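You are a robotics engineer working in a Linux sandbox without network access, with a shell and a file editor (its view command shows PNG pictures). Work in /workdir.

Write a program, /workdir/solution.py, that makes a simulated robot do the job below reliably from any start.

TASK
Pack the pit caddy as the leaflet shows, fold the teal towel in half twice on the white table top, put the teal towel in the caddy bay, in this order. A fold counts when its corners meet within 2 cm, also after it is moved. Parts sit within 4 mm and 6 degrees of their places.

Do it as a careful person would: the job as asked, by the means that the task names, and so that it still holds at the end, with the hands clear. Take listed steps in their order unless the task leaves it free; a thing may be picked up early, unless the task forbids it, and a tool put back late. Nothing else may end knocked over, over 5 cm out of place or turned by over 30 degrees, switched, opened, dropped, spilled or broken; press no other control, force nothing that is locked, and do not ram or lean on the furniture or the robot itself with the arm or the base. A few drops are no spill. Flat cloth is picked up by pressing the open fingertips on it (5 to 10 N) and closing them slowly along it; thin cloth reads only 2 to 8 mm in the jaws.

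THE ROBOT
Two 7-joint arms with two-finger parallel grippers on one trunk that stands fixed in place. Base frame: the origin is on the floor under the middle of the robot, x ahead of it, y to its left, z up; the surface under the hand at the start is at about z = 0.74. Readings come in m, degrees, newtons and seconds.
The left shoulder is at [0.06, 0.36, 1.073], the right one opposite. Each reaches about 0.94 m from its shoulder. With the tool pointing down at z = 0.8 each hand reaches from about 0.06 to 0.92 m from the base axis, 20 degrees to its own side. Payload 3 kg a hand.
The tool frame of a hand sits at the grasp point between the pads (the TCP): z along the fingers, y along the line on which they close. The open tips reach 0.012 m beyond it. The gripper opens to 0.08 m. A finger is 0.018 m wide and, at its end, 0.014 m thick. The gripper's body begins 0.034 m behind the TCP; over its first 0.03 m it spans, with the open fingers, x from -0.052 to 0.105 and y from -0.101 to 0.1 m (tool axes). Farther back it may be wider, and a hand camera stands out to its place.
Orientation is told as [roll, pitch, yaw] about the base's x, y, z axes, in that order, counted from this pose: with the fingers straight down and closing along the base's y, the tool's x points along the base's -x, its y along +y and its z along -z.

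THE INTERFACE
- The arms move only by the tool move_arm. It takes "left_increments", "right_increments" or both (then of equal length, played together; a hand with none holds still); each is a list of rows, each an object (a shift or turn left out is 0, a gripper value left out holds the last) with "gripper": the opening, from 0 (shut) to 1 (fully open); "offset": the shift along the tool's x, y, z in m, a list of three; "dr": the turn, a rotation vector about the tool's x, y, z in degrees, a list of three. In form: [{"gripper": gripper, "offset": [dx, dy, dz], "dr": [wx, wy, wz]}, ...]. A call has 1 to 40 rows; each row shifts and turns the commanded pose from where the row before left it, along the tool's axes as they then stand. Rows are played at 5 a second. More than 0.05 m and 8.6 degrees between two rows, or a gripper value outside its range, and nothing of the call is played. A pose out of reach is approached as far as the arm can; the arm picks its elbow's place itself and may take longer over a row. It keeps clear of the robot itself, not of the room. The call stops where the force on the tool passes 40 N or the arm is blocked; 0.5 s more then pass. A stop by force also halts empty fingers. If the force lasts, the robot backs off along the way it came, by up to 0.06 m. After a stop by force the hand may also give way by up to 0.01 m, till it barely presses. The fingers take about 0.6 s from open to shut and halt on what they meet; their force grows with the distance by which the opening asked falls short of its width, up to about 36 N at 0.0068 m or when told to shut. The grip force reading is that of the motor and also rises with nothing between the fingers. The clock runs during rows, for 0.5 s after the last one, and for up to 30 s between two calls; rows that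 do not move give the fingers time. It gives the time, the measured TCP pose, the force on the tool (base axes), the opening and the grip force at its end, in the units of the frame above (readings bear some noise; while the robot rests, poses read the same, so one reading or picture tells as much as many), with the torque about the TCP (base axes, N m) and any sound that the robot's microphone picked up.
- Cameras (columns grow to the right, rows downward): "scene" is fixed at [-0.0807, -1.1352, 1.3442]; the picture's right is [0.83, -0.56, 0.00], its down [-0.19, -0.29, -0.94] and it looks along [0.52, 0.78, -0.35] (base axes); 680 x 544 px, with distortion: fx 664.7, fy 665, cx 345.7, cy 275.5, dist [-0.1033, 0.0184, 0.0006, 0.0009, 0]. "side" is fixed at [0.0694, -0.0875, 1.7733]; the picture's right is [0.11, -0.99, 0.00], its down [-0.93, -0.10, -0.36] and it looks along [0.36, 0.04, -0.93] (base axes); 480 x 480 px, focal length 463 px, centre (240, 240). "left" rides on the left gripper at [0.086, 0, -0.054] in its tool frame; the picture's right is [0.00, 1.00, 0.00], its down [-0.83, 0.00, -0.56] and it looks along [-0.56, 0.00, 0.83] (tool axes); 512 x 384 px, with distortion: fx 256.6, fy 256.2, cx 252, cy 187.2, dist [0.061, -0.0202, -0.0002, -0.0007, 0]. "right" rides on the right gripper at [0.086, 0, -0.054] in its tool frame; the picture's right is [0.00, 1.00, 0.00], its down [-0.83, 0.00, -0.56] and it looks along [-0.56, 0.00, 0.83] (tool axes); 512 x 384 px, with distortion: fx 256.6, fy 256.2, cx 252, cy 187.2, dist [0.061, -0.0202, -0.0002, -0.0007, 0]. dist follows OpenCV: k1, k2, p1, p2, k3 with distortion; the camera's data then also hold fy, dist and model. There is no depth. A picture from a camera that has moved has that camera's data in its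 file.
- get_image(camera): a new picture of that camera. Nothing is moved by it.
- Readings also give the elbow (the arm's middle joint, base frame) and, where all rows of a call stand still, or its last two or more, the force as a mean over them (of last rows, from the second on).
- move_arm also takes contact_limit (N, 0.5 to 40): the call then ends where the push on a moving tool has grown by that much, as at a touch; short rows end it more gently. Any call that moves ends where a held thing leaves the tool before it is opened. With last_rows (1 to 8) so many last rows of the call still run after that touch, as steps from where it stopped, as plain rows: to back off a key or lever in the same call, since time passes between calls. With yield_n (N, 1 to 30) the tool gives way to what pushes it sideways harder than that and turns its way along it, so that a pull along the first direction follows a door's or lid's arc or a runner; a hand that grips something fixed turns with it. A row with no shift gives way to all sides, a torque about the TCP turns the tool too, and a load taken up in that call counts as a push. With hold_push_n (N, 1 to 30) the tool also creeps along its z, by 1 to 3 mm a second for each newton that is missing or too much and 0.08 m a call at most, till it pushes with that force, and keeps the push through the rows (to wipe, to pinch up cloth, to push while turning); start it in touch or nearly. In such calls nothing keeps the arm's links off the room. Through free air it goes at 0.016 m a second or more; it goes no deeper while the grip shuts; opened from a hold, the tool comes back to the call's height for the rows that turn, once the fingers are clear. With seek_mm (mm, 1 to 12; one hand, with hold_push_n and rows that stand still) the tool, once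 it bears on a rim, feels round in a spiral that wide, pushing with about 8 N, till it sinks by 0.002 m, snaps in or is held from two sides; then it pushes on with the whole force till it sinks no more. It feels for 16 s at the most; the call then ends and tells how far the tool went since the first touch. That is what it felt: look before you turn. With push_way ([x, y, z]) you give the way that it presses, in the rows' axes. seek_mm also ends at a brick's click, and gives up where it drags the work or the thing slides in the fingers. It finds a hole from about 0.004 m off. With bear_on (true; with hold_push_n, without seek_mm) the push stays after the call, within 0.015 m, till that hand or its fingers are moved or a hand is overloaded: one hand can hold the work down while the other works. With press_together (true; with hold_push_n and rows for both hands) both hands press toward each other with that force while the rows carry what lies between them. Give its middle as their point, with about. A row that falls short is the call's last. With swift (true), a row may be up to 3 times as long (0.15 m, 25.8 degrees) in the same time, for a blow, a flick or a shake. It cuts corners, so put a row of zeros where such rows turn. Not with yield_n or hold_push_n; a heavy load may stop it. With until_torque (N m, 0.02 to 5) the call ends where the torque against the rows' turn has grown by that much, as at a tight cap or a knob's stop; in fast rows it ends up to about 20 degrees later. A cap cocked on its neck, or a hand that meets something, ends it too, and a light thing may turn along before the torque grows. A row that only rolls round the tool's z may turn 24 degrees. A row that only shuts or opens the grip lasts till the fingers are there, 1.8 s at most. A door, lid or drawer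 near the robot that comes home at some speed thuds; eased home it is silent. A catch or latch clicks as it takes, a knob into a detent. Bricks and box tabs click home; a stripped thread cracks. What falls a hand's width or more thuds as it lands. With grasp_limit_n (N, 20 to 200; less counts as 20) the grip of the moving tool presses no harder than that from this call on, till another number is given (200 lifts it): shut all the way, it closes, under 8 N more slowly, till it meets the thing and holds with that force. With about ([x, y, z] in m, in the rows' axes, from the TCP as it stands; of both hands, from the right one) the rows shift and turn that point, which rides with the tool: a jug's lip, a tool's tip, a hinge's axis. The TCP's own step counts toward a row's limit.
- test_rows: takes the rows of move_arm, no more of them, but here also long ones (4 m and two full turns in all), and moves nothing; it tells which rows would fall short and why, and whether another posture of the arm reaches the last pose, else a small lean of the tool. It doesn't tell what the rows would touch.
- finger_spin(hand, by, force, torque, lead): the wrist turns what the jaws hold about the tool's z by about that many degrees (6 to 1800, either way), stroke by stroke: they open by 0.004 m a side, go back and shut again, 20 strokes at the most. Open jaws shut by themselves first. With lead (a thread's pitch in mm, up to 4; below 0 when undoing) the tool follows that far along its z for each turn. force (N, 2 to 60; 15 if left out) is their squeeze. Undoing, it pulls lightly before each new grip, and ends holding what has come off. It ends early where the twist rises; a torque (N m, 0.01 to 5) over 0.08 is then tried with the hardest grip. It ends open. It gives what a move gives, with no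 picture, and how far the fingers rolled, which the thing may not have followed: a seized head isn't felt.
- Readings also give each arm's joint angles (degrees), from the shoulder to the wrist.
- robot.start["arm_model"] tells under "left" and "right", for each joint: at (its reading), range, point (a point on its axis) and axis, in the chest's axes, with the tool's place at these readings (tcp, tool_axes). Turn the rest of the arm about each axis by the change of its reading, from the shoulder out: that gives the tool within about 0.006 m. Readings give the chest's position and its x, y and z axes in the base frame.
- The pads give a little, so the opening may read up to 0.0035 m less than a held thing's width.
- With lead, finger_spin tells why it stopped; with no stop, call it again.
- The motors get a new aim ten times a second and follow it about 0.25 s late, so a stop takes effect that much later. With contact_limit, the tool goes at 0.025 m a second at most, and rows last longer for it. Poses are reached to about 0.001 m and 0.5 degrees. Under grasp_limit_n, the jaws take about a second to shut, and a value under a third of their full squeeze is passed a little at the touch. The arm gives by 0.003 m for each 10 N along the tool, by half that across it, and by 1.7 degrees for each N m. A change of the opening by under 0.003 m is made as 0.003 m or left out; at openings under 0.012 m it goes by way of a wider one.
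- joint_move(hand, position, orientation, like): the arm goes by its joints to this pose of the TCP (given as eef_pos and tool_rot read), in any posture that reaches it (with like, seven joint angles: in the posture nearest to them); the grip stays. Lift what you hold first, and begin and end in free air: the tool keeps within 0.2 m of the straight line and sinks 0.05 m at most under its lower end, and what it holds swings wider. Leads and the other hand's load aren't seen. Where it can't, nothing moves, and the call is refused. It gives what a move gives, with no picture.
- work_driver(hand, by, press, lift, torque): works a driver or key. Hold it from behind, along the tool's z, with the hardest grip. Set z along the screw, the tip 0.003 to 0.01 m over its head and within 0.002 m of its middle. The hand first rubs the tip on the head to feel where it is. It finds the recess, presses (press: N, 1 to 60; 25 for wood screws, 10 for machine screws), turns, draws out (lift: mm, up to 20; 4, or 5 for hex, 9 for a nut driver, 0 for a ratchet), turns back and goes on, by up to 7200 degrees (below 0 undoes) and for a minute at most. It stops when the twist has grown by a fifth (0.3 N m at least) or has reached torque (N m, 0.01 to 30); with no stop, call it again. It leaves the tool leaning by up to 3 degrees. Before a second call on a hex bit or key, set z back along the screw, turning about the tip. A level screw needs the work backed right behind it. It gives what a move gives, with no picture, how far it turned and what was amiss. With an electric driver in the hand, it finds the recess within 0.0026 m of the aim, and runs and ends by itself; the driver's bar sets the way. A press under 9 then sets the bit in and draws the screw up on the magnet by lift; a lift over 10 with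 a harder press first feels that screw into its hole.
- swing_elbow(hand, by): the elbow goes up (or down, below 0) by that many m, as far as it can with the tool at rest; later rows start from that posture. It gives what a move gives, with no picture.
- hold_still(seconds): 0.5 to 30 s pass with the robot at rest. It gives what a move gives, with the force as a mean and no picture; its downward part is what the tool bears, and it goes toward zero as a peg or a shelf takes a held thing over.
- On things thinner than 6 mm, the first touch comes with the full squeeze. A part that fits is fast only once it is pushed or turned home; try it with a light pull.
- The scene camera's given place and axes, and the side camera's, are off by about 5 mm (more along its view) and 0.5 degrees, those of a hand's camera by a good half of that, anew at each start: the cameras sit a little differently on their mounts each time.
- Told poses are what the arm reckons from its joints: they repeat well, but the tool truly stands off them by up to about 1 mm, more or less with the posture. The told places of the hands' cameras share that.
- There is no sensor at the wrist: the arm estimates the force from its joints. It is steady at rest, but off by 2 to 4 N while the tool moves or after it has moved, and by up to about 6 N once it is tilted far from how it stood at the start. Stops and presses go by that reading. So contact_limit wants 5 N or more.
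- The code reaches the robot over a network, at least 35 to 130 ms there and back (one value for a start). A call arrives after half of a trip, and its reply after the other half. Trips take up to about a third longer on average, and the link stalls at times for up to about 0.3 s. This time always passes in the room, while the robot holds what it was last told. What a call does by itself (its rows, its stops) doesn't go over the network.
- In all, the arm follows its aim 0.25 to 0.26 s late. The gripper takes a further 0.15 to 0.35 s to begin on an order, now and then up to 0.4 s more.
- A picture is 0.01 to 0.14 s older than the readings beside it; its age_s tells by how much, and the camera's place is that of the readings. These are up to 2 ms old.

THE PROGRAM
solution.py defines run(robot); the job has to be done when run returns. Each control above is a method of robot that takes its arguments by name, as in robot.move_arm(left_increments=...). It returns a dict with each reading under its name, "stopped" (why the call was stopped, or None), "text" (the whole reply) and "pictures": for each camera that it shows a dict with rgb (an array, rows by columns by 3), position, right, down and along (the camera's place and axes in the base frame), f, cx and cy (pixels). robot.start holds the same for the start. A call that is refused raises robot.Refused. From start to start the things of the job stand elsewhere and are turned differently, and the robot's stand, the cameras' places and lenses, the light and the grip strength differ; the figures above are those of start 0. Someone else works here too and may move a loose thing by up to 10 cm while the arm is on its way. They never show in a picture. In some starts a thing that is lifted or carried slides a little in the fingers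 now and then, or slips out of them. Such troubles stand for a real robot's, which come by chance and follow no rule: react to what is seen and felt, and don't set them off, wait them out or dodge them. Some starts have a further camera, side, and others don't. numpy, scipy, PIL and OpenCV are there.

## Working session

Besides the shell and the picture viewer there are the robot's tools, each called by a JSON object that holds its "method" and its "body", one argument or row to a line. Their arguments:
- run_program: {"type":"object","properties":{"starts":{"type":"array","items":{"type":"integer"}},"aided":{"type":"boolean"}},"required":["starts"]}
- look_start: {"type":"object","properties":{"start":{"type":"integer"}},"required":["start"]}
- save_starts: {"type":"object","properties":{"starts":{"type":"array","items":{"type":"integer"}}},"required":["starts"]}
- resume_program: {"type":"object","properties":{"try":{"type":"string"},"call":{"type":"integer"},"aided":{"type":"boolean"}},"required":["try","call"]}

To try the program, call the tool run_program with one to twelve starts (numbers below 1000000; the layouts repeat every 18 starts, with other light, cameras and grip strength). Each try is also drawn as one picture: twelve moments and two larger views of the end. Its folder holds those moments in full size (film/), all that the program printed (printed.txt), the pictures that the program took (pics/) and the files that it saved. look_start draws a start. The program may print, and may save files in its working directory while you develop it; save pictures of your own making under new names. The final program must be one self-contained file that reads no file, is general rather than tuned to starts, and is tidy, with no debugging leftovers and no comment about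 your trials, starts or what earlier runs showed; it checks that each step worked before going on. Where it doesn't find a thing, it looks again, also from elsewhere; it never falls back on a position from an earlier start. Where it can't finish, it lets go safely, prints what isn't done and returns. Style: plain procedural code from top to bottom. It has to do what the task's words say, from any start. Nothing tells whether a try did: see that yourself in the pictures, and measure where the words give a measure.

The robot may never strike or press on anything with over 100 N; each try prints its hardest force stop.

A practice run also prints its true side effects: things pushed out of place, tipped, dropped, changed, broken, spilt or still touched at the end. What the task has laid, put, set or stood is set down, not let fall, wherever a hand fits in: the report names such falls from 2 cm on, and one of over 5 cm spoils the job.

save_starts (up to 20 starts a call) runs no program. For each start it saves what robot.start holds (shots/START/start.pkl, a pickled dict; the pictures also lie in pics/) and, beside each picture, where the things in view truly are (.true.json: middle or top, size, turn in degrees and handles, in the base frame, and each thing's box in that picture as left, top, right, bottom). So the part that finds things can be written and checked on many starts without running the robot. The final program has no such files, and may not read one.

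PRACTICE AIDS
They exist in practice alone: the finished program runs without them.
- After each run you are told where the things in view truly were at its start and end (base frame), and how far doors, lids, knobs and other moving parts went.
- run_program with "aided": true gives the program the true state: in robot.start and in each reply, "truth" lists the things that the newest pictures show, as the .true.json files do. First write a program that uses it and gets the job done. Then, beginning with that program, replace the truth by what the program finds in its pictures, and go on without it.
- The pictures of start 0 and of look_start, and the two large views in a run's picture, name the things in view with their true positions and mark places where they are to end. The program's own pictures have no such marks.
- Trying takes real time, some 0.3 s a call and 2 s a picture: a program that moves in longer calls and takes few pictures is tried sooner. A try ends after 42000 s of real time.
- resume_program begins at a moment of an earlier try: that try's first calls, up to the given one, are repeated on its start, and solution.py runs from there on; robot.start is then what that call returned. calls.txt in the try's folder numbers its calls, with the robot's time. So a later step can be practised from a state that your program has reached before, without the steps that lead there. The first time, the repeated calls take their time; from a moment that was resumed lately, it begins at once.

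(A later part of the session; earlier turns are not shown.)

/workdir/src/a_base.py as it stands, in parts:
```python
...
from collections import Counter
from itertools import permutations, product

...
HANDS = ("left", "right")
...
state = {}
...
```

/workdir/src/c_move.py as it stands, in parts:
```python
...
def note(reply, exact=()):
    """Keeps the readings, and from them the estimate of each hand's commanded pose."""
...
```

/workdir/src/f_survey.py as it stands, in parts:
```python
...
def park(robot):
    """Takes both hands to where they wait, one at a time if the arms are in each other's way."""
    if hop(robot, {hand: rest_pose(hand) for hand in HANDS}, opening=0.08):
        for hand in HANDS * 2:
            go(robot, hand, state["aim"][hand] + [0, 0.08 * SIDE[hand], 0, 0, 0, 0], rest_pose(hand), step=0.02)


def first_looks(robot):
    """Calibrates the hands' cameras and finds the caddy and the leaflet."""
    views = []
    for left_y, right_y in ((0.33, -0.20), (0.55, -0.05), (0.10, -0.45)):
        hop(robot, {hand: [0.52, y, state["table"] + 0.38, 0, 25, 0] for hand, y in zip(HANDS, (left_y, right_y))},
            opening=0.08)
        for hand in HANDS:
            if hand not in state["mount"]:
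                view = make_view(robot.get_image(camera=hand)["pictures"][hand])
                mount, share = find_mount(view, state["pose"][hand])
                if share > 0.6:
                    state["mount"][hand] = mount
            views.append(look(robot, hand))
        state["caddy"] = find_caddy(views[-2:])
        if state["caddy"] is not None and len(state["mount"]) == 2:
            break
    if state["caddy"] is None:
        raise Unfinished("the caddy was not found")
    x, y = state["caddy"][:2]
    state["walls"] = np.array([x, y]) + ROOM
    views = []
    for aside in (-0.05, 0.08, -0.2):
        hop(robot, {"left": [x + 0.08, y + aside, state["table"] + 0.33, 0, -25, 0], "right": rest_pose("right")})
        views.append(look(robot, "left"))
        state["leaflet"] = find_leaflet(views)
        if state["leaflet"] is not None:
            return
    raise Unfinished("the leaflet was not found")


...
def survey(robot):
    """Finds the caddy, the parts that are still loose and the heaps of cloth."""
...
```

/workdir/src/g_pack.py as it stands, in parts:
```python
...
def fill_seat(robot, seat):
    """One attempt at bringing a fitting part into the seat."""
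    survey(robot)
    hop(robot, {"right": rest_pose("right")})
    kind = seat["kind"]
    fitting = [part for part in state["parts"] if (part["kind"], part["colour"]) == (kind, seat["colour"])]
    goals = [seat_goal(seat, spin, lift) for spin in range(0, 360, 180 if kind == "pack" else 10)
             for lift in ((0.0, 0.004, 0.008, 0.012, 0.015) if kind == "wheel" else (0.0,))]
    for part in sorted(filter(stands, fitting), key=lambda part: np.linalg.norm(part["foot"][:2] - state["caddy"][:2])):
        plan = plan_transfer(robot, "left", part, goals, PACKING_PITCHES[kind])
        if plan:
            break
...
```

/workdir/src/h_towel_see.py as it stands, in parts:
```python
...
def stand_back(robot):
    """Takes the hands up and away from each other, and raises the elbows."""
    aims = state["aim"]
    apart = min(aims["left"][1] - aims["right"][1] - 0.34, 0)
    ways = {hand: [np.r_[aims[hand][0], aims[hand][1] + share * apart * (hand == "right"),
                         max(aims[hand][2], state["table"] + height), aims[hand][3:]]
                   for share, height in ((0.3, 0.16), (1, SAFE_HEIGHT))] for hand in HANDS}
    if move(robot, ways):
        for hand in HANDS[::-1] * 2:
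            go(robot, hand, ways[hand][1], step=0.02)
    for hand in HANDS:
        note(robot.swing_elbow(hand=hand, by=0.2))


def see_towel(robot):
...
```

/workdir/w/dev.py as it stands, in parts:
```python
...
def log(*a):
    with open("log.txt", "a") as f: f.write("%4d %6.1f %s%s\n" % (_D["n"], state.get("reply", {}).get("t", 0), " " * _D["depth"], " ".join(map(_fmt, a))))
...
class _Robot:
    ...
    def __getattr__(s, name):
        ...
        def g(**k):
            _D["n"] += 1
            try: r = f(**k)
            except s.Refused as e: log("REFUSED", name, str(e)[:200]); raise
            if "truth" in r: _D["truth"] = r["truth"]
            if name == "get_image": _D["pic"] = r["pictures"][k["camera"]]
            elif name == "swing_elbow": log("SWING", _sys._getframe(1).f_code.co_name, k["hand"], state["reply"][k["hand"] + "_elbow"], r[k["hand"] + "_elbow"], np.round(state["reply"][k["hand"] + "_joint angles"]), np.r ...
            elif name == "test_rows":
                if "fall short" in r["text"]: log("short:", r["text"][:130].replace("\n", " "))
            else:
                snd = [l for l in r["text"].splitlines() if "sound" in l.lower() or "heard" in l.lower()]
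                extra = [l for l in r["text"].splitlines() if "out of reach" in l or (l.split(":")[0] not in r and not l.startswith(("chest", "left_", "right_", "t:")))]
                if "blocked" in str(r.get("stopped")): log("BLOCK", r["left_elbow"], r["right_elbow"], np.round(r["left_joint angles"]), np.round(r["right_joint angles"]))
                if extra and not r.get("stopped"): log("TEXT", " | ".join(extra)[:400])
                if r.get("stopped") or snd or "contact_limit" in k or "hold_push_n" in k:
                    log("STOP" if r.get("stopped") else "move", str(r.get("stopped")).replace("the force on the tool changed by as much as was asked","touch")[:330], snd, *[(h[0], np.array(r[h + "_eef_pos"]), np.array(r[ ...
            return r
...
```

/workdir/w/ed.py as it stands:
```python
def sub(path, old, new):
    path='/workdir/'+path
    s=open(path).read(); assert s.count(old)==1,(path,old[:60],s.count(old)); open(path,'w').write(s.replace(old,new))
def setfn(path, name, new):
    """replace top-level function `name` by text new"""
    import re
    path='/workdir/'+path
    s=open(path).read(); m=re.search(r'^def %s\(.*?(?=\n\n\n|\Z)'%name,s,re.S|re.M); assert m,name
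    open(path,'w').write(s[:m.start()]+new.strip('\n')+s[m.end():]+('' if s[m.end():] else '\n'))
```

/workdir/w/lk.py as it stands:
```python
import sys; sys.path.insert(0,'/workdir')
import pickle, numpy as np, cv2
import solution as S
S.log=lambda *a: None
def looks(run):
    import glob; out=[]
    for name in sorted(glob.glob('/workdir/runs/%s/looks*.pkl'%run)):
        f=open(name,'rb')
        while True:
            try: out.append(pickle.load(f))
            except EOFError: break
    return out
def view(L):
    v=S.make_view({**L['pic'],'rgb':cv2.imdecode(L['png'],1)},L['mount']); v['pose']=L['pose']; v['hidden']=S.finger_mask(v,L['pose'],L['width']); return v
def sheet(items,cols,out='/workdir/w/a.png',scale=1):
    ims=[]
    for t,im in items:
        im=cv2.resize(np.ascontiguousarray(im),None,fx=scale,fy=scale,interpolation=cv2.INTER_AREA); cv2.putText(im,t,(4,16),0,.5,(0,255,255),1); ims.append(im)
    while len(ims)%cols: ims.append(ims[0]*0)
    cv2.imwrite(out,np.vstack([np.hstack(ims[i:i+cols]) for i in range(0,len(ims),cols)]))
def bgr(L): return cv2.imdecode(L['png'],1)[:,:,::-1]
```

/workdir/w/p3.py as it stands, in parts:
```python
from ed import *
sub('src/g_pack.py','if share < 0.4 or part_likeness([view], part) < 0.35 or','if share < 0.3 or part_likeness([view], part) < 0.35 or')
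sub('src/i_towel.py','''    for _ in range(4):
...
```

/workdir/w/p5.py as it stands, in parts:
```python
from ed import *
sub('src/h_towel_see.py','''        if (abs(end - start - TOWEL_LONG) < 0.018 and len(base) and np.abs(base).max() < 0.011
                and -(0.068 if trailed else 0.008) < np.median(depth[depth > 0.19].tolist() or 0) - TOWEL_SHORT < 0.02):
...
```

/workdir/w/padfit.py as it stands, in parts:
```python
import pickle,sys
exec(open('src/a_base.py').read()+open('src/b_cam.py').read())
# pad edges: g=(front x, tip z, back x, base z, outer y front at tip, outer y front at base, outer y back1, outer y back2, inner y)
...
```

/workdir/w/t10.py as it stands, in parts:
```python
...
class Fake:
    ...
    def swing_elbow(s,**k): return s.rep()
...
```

```bash
cd /workdir/w && grep -c "out of reach" ../runs/064_*/log.txt | sed 's/.*start//' | tr '\n' ' '; grep -h "short:" ../runs/064_*/log.txt | grep -o "joint [0-9, ]* at its end" | sort | uniq -c | sort -rn | head -8; python3 - <<'E'
from lk import *
import re,glob
for f in sorted(glob.glob('../runs/064_*/log.txt')):
    J={'left':[],'right':[]}
    for l in open(f):
        if 'SWING stand_back' in l: J[l.split()[4]].append(float(re.findall(r'\[(.*?)\]',l)[-1].split()[0]))
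    print(f[12:19],{h:'%d/%d'%(np.sum(np.abs(j)>110),len(j)) for h,j in J.items()},end='; ')
Ls=looks('065_start27'); 
ims=[cv2.resize(cv2.imread('../runs/065_start27/s0%d_see.png'%k),(384,384)) for k in (1,2)]
cv2.imwrite('a.png',np.hstack(ims+[np.uint8(np.clip(bgr(l)*1.5,0,255)) for l in Ls if l['n']==40]))
E
```

```text
21/log.txt:0 22/log.txt:0 23/log.txt:2 24/log.txt:20 26/log.txt:11 27/log.txt:0 28/log.txt:0 32/log.txt:0 33/log.txt:0 34/log.txt:0 37/log.txt:0 7/log.txt:3 start21 {'left': '0/26', 'right': '0/26'}; start22 {'left': '0/28', 'right': '0/28'}; start23 {'left': '0/27', 'right': '3/27'}; start24 {'left': '0/25', 'right': '6/25'}; start26 {'left': '5/25', 'right': '7/25'}; start27 {'left': '9/25', 'right': '0/25'}; start28 {'left': '10/25', 'right': '7/25'}; start32 {'left': '0/26', 'right': '0/26'}; start33 {'left': '0/27', 'right': '0/27'}; start34 {'left': '0/27', 'right': '0/27'}; start37 {'left': '0/28', 'right': '1/28'}; start7/ {'left': '1/25', 'right': '0/25'}; 
```

View /workdir/w/a.png

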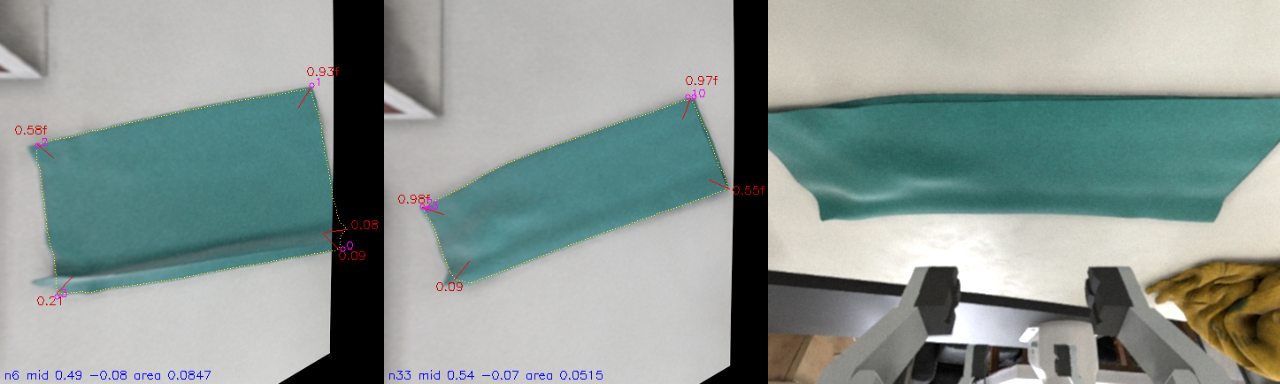

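```bash
cd /workdir/w && cat > p7.py <<'E'
from ed import *
sub('src/f_survey.py','''def first_looks(''','''def unwind(robot):
    """Turns back a shoulder that has wound itself up toward its stop."""
    for hand in HANDS:
        if abs(state["reply"][hand + "_joint angles"][2]) > 90:
            park(robot)
            pose, wrist = state["aim"][hand], state["reply"][hand + "_joint angles"][3:]
            with suppress(robot.Refused):
                note(robot.joint_move(hand=hand, position=pose[:3].tolist(), orientation=pose[3:].tolist(),
                                      like=[0, 0, 0, *map(float, wrist)]), exact=[hand])


def first_looks(''')
sub('src/a_base.py','from itertools','from contextlib import suppress\nfrom itertools')
sub('src/h_towel_see.py','''        note(robot.swing_elbow(hand=hand, by=0.2))
''','''        note(robot.swing_elbow(hand=hand, by=0.2))
    unwind(robot)
''')
sub('src/g_pack.py','''    survey(robot)
''','''    unwind(robot)
    survey(robot)
''')
sub('w/dev.py','elif name == "swing_elbow": log("SWING",','elif name in ("swing_elbow", "joint_move"): log("SWING" if name[0] == "s" else "UNWIND",')
E
python3 p7.py; cd ..; ./build.sh w/dev.py w/exp.py w/e1.py | tail -1
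```

```text
2383 solution.py
```

{"method": "resume_program", "body": {
  "try": "064_start27",
  "call": 484,
  "aided": true
}}

```text
start 27: the program ran to its end; ended at 789 s after 37 calls; force stops 0; side effects: none; picture: runs/066_start27/film.png
truly, at the start (base frame, m): white dish wheel middle [0.271, 0.147, 0.752], turned -86.0 degrees; white dish wheel middle [0.394, 0.13, 0.752], turned -109.0 degrees; white dish wheel middle [0.595, 0.062, 0.752], turned -1.0 degrees; white dish wheel middle [0.485, 0.068, 0.752], turned -14.0 degrees; red oil bottle middle [0.324, 0.05, 0.784], turned 107.0 degrees; yellow oil bottle middle [0.343, -0.082, 0.784], turned -135.0 degrees; green oil bottle middle [0.599, 0.227, 0.784], turned -31.0 degrees; purple oil bottle middle [0.398, 0.052, 0.784], turned -70.0 degrees; short race pack middle [0.519, -0.044, 0.788], turned -52.0 degrees; short race pack middle [0.424, -0.026, 0.788], turned -128.0 degrees; teal towel middle [0.687, -0.143, 0.761], its own corners [[0.659, -0.113, 0.741], [0.605, -0.196, 0.743], [0.79, -0.18, 0.741], [0.752, -0.027, 0.754]], 25% lying open; white table top top [0.55, -0.1, 0.74], turned -90.0 degrees; caddy bay top [0.358, 0.33, 0.744], turned -90.0 degrees; pit caddy middle [0.41, 0.33, 0.799], turned -90.0 degrees; leaflet middle [0.736, 0.327, 0.873], turned -90.0 degrees
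truly, at the end (base frame, m): white dish wheel middle [0.503, 0.417, 0.806], turned -85.0 degrees; white dish wheel middle [0.503, 0.418, 0.831], turned 103.0 degrees; white dish wheel middle [0.503, 0.418, 0.781], turned 159.0 degrees; white dish wheel middle [0.503, 0.418, 0.756], turned -143.0 degrees; red oil bottle middle [0.477, 0.358, 0.788], turned 37.0 degrees; yellow oil bottle middle [0.529, 0.358, 0.788], turned 171.0 degrees; green oil bottle middle [0.478, 0.228, 0.788], turned -1.0 degrees; purple oil bottle middle [0.529, 0.228, 0.788], turned -104.0 degrees; short race pack middle [0.503, 0.272, 0.792], turned -90.0 degrees; short race pack middle [0.503, 0.314, 0.792], turned -90.0 degrees; teal towel middle [0.548, -0.067, 0.743], its own corners [[0.659, -0.247, 0.741], [0.67, -0.222, 0.742], [0.519, 0.137, 0.755], [0.554, 0.135, 0.742]], 51% lying open; white table top top [0.55, -0.1, 0.74], turned -90.0 degrees; caddy bay top [0.357, 0.33, 0.744], turned -90.0 degrees; pit caddy middle [0.409, 0.33, 0.799], turned -90.0 degrees
strip back [ 0. 19. -0. 32.] along [ 206.  186. -203. -189.] z [ 1.  2. 15.  2.]
Traceback (most recent call last):
  File "solution.py", line 2259, in run
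    _packed_state(r); experiment(r)
                      ~~~~~~~~~~^^^
  File "solution.py", line 2382, in experiment
    o, _ = see_towel(robot); strip_info(); fold_across(robot, *loop_of(o, state["way"], *STRIP[:2], .02))
                                           ~~~~~~~~~~~^^^^^^^^^^^^^^^^^^^^^^^^^^^^^^^^^^^^^^^^^^^^^^^^^^^
TypeError: Value after * must be an iterable, not NoneType
```

```bash
cd /workdir && grep -E "UNWIND|REFUSED|RECT|stand_back" runs/066_start27/log.txt | cut -c1-220; ls runs/066_start27 | tr '\n' ' '
```

```text
   2  730.9 SWING stand_back left [-0.0479, 0.223, 1.349] [-0.034, 0.2571, 1.368] [ 151.   38. -124.  133.   35.   73.  -80.] [ 160.   32. -130.  134.   29.   69.  -76.]
   3  732.0 SWING stand_back right [0.1282, -0.346, 1.392] [0.1282, -0.346, 1.392] [  4.  -2.   7. 117.   3.  65. -81.] [  4.  -2.   7. 117.   3.  65. -81.]
   6  736.9 UNWIND unwind left [0.0943, 0.201, 1.356] [0.0549, 0.3401, 1.399] [ 104.   35. -121.  131.   21.   88.  -31.] [-21. -16.  12. 132.   0.  84. -10.]
  33  785.1 SWING stand_back left [0.076, 0.32, 1.397] [0.076, 0.32, 1.397] [ 10.  -9.  27. 131.  -3.  67. -32.] [ 10.  -9.  27. 131.  -3.  67. -32.]
  34  785.9 SWING stand_back right [0.1279, -0.3491, 1.392] [0.1279, -0.3491, 1.392] [  -3.   -2.   10.  126.   17.   61. -112.] [  -3.   -2.   10.  126.   17.   61. -112.]
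  37  788.9 RECT [389. 129. 404. 137.] 15.3 -> None
calls.txt film film.png log.txt looks.pkl pics printed.txt s01_see.png s02_see.png solution.py state.pkl 
```

```bash
cd /workdir; wc -l src/*.py; cat build.sh
```

```text
    80 src/a_base.py
   201 src/b_cam.py
   179 src/c_move.py
   100 src/d_world.py
   280 src/e_find.py
   131 src/f_survey.py
   349 src/g_pack.py
   240 src/h_towel_see.py
   299 src/i_towel.py
   229 src/j_fold.py
    13 src/y_run.py
  2101 total
#!/bin/bash
# ./build.sh [extra files...]  -> solution.py
cd /workdir && python3 w/lint.py && cat src/*.py "$@" > solution.py && python3 -c "import solution" && wc -l solution.py
```

```bash
cd /workdir; cat src/j_fold.py
```

```text
# ---------------------------------------------------------------- folding the towel
# Each fold is made by lifting the towel along its fold line, so that the halves hang side by side,
# and sweeping it down on the table with the fold leading.

# The towel after each fold: its size along the fold and across it, and how ragged its outline may be.
STRIP = (TOWEL_LONG + 0.003, TOWEL_SHORT / 2, 0.0095)
PACKET = (TOWEL_SHORT / 2 + 0.002, TOWEL_LONG / 2 + 0.007, 0.0044)
SWEEP_SLIP = 0.007  # The half that lands on top gains this much in the sweep.
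MARGIN = 0.008  # The lower half is left this much wider, so that it can be pinched for the second fold.
LOOP_OFF, MARGIN_OFF = 0.004, 0.0
GATE = np.array([BAY[0], -CADDY_HALF[1] - 0.065])
SCOOP_OPENING, SCOOP_ROLL = 0.03, 7


def sweep_course(hang, end):
    return np.array([[0, hang + 0.025], [0.8 * hang, 0.72 * hang], [1.45 * hang, end + 0.01], [1.45 * hang + 0.02, end]])


def strip_nips(first, loop, hem):
    """The poses for the second fold: the first hand pinches the strip's folded side, the other one its hem."""
    outward, second = unit(loop - hem), OTHER[first]
    return {first: fingertips_down(loop + LOOP_OFF * outward, wrist_yaw(first, loop, heading(-outward))[0], -15),
            second: fingertips_down(hem - MARGIN_OFF * outward, wrist_yaw(second, hem, heading(outward))[0], -15)}


def strip_effort(first, loop, outward):
    poses = strip_nips(first, loop, loop - STRIP[1] * outward)
    load = effort({hand: np.stack([pose, raised(pose, 0.2)], -2) for hand, pose in poses.items()})
    crossed = np.maximum(-SIDE[first] * outward[..., 1] - 0.35, 0)
    return np.maximum(load, 0.6 + 0.19 * sum(cramped(hand, poses[hand]) for hand in HANDS)) + 10 * crossed


def strip_lays(leads, pitches, spacing):
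    """The ways of laying the first fold, rated also by how well the second one can follow."""
    course = sweep_course(TOWEL_SHORT / 2 - 0.02, 0.012)
    frames, costs = free_frames(np.arange(-60, 61, 10), leads, course, TOWEL_LONG + 0.02)
    if len(frames):
        later = np.min([strip_effort(hand, frames[:, :2] + 0.015 * travel(frames), travel(frames)) for hand in HANDS], 0)
        behind = frames[:, None, :2] + np.array([[-0.28], [-0.2], [0.12]]) * travel(frames)[:, None]
        crowded = cKDTree(obstacles()).query(np.insert(behind, 2, state["table"] + 0.1, axis=2))[0].min(axis=1) < 0.05
        costs += 2 * np.maximum(later, 0.6) + 2 * (later > 1) + crowded
    return rate_lays(frames, costs, pitches, spacing, course)


def fold_along(robot, first, second):
    """Folds the spread towel along its length, given the corners of its flat side; False if the arms can't."""
    inward, cloud = left_of(unit(second - first)), obstacles()
    ends = dict(zip(HANDS, sorted((first, second), key=lambda end: -end[1])))
    across = unit(ends["left"] - ends["right"])
    onward = np.sign(-left_of(across) @ inward)

    def pose_at(hand, edge, pitch):
        spot = edge - SIDE[hand] * across * 0.012
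        return fingertips_down(spot, wrist_yaw(hand, spot, heading(across) - 90 - 90 * SIDE[hand])[0], pitch)

    def poses_for(pitches, depth):
        return {hand: pose_at(hand, ends[hand] + depth * inward, pitches[hand]) for hand in HANDS}

    options = [dict(zip(HANDS, pitches)) for pitches in lattice(NIP_PITCHES, NIP_PITCHES)]
    for pitches in sorted(options, key=lambda pitches: max(effort(approach(poses_for(pitches, STRIP[1]))), 0.6)):
        lays = strip_lays([-1, 1], pitches, TOWEL_LONG - 0.04)
        poses = poses_for(pitches, STRIP[1])
        if lays and free_hands(poses.values(), cloud) and can_approach(robot, poses):
            break
    else:
        return False
    lead = min(lays, key=lambda lay: lay[0] + 0.4 * (lay[1][3] != onward))[1][3]
    depth = TOWEL_SHORT / 2 - (SWEEP_SLIP + MARGIN / 2) * lead * onward
    if move(robot, approach(poses_for(pitches, depth)), opening=NIP_OPENING):
        return True
    for hand in HANDS:
        view, outward = look(robot, hand), SIDE[hand] * across
        edge, base = edge_near(view, ends[hand] + depth * inward, outward), edge_near(view, ends[hand] - 0.03 * outward, -inward)
        if edge is None or base is None:
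            return True
        poses[hand] = pose_at(hand, edge + 0.7 * inward * ((base - ends[hand]) @ inward), pitches[hand])
    if not take_cloth(robot, poses):
        return True
    if lift(robot, HANDS, 0.185):
        spacing = pull_taut(robot, TOWEL_LONG)
        if all(map(has_cloth, HANDS)) and lay_down(robot, strip_lays([lead], pitches, spacing), HANDS):
            leave_cloth(robot, HANDS)
            state.update(folds=1, towel=state["towel"] - 0.05 * state["way"])
            return True
    give_up(robot)
    return True


def packet_lays(pitches, spacing):
    """The ways of laying the second fold so that it points at the end of the caddy's bay."""
    course = sweep_course(TOWEL_LONG / 2 - 0.022, 0.014)
    before, aside, askew, lead = lattice(span(0.07, 0.19, 0.02), span(-0.04, 0.1, 0.02), np.arange(-30, 31, 10), [-1, 1]).T
    way = direction(state["caddy"][2] + 90 + askew)
    ends = in_caddy(GATE)[:2] - way * before[:, None] - left_of(way) * aside[:, None]
    frames = np.c_[ends, heading(way * lead[:, None]), lead]
    rim = lattice(np.linspace(-course[-1, 0], 0, 4), [-0.08, 0.08])
    room = room_at(ends[:, None] + way[:, None] * rim[:, :1] + left_of(way)[:, None] * rim[:, 1:]).min(axis=1)
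    swing = np.abs(frames[:, 2] + 90 - heading(state["aim"]["left"] - state["aim"]["right"]) % 360)
    costs = 0.006 * np.abs(askew) + 0.5 * np.abs(aside) / before + 0.001 * np.abs(wrap(swing)) + 3 * np.abs(before - 0.12)
    fit = (room > 0.01) & (np.abs(frames[:, 2]) < 115) & (np.abs(aside) < 0.6 * before)
    return rate_lays(frames[fit], costs[fit], pitches, spacing, course, apart=0.04)





def fold_across(robot, loop, outward):
    """Folds the strip in half, given the middle of its folded side; False if the arms can't."""
    cloud, hem = obstacles(), loop - STRIP[1] * outward
    for first in sorted(HANDS, key=lambda hand: strip_effort(hand, loop, outward)):
        poses = strip_nips(first, loop, hem)
        if strip_effort(first, loop, outward) < 1.15 and free_hands(poses.values(), cloud) and can_approach(robot, poses, 0.17):
            break
    else:
        return False
    if move(robot, approach(poses, 0.17), opening=NIP_OPENING):
        return True
    loop, hem = edge_near(look(robot, first), loop, outward), edge_near(look(robot, OTHER[first]), hem, -outward)
    if loop is None or hem is None:
        return True
    if nip(robot, strip_nips(first, loop, hem)) and lift(robot, HANDS, 0.22):
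        spacing = length((state["aim"]["left"] - state["aim"]["right"])[:2])
        if lay_down(robot, packet_lays(dict.fromkeys(HANDS, -15), spacing), HANDS):
            leave_cloth(robot, HANDS)
            state.update(folds=2, towel=state["towel"] - 0.08 * state["way"])
            return True
    give_up(robot)
    return True


def fold_towel(robot):
    """Spreads the towel till it lies flat and folds it twice, starting anew whenever a fold isn't neat."""
    while state["rounds"] < 60:
        state["rounds"] += 1
        outline, corners = see_towel(robot)
        strip = loop_of(outline, state["way"], *STRIP) if state["folds"] == 1 else None
        edge = clean_edge(outline, None if state["folds"] else state["way"])
        if not (strip and fold_across(robot, *strip)) and not (edge and fold_along(robot, *edge)):
            spread_once(robot, outline, corners)
        if state["folds"] == 2:
            return
    raise Unfinished("the towel could not be folded neatly")


# ---------------------------------------------------------------- putting the towel away

def see_packet(robot):
    """Looks straight down at the folded towel and the caddy; returns the towel's outline, or None."""
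    stand_back(robot)
    x, y = state["towel"]
    for ahead in (0.055, 0.11):
        place = np.r_[max(x + ahead, 0.42), (2 * y + state["caddy"][1]) / 3, state["table"] + SAFE_HEIGHT]
        view = look_from(robot, "left", np.r_[place, 0, 25, 0])
        outline = towel_outline([view], *work_area(), height=0.004)
        if outline is not None and follow_caddy(view):
            state["towel"] = centre_of(outline)
            break
    return outline


def draw_packet(robot, loop, outward, course):
    """Scoops up the packet's fold and draws it along a course of places in the caddy's frame and heights.

    Most of the packet stays on what it lies on, which keeps the layers together.
    """
    roll = np.radians(SCOOP_ROLL)
    spots = np.array([in_caddy(spot)[:2] for spot in course[:, :2]])
    yaws = segment(wrap(heading(outward) - 90), state["caddy"][2], len(course) + 1)[1:]

    def way_for(loop, pitch):
        scoop = fingertips_down(loop + outward * (0.0095 - SCOOP_OPENING / 2), wrap(heading(outward) - 90), pitch)
        scoop += [0, 0, roll * (SCOOP_OPENING / 2 + FINGERTIP[2]), -SCOOP_ROLL, 0, 0]
        scoop[2] += CADDY_FLOOR * (np.abs(caddy_spots(loop)) < CADDY_HALF).all()
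        return np.vstack([scoop, fingertips_down(spots, yaws, pitch) + course[:, 2:] * np.eye(6)[2]])

    cloud = obstacles()
    for pitch in sorted((-15, 12, 20), key=lambda pitch: max(effort({"left": way_for(loop, pitch)}), 0.5)):
        way = way_for(loop, pitch)
        if free_hands(way, cloud, SCOOP_OPENING, 0.002) and in_reach(robot, {"left": [raised(way[0], 0.12), *way]}):
            break
    else:
        return False
    if hop(robot, {"left": raised(way[0], 0.12)}, opening=SCOOP_OPENING):
        return False
    loop = edge_near(look(robot, "left"), loop, outward)
    if loop is None:
        return False
    way = way_for(loop, pitch)
    done = nip(robot, {"left": way[0]}, slide=1.0) and has_cloth("left", 4)
    if done:
        way[0] = raised(state["aim"]["left"], 0.01)
        done = not any(go(robot, "left", *stretch, step=0.012) for stretch in np.array_split(way, 2))
        state["way"] = direction(state["aim"]["left"][5] + 90)
    done = done and has_cloth("left")
    leave_cloth(robot, ["left"], 0.026)
    return done


def stow_towel(robot):
    """Draws the packet up to the bay's end, looks at it again and draws it in; False if it isn't neat."""
    lined_up = False
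    for _ in range(7):
        outline = see_packet(robot)
        if outline is None:
            return False
        in_bay = (np.abs(caddy_spots(outline) - BAY) < BAY_HALF + 0.002).all(axis=1)
        packet = loop_of(outline, state["way"], *PACKET[:2], PACKET[2] + 0.003 * in_bay.any())
        if packet is None or in_bay.all():
            return packet is not None
        grip = caddy_spots(packet[0] - 0.02 * packet[1])
        if lined_up:
            over = np.array([[-0.165, 0.07], [-0.14, 0.085], [-0.10, 0.085], [-0.04, 0.055], [0.02, 0.035], [0.086, 0.018]])
            course = np.c_[np.full(len(over), BAY[0]), over][over[:, 0] > min(grip[1] + 0.015, 0.08)]
        else:
            goal = np.r_[GATE[0], max(GATE[1] - 0.02, grip[1] + 0.05)]
            course = np.c_[grip + np.outer([0.25, 0.7, 1], goal - grip), [0.09, 0.05, 0.014]]
        if draw_packet(robot, *packet, course):
            state["towel"], lined_up = state["aim"]["left"][:2] - 0.08 * state["way"], True
    raise Unfinished("the folded towel could not be put into the bay")


def pack_towel(robot):
    chart_table(robot)
    fold_towel(robot)
    while not stow_towel(robot):
        state["folds"] = 0
        fold_towel(robot)
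```

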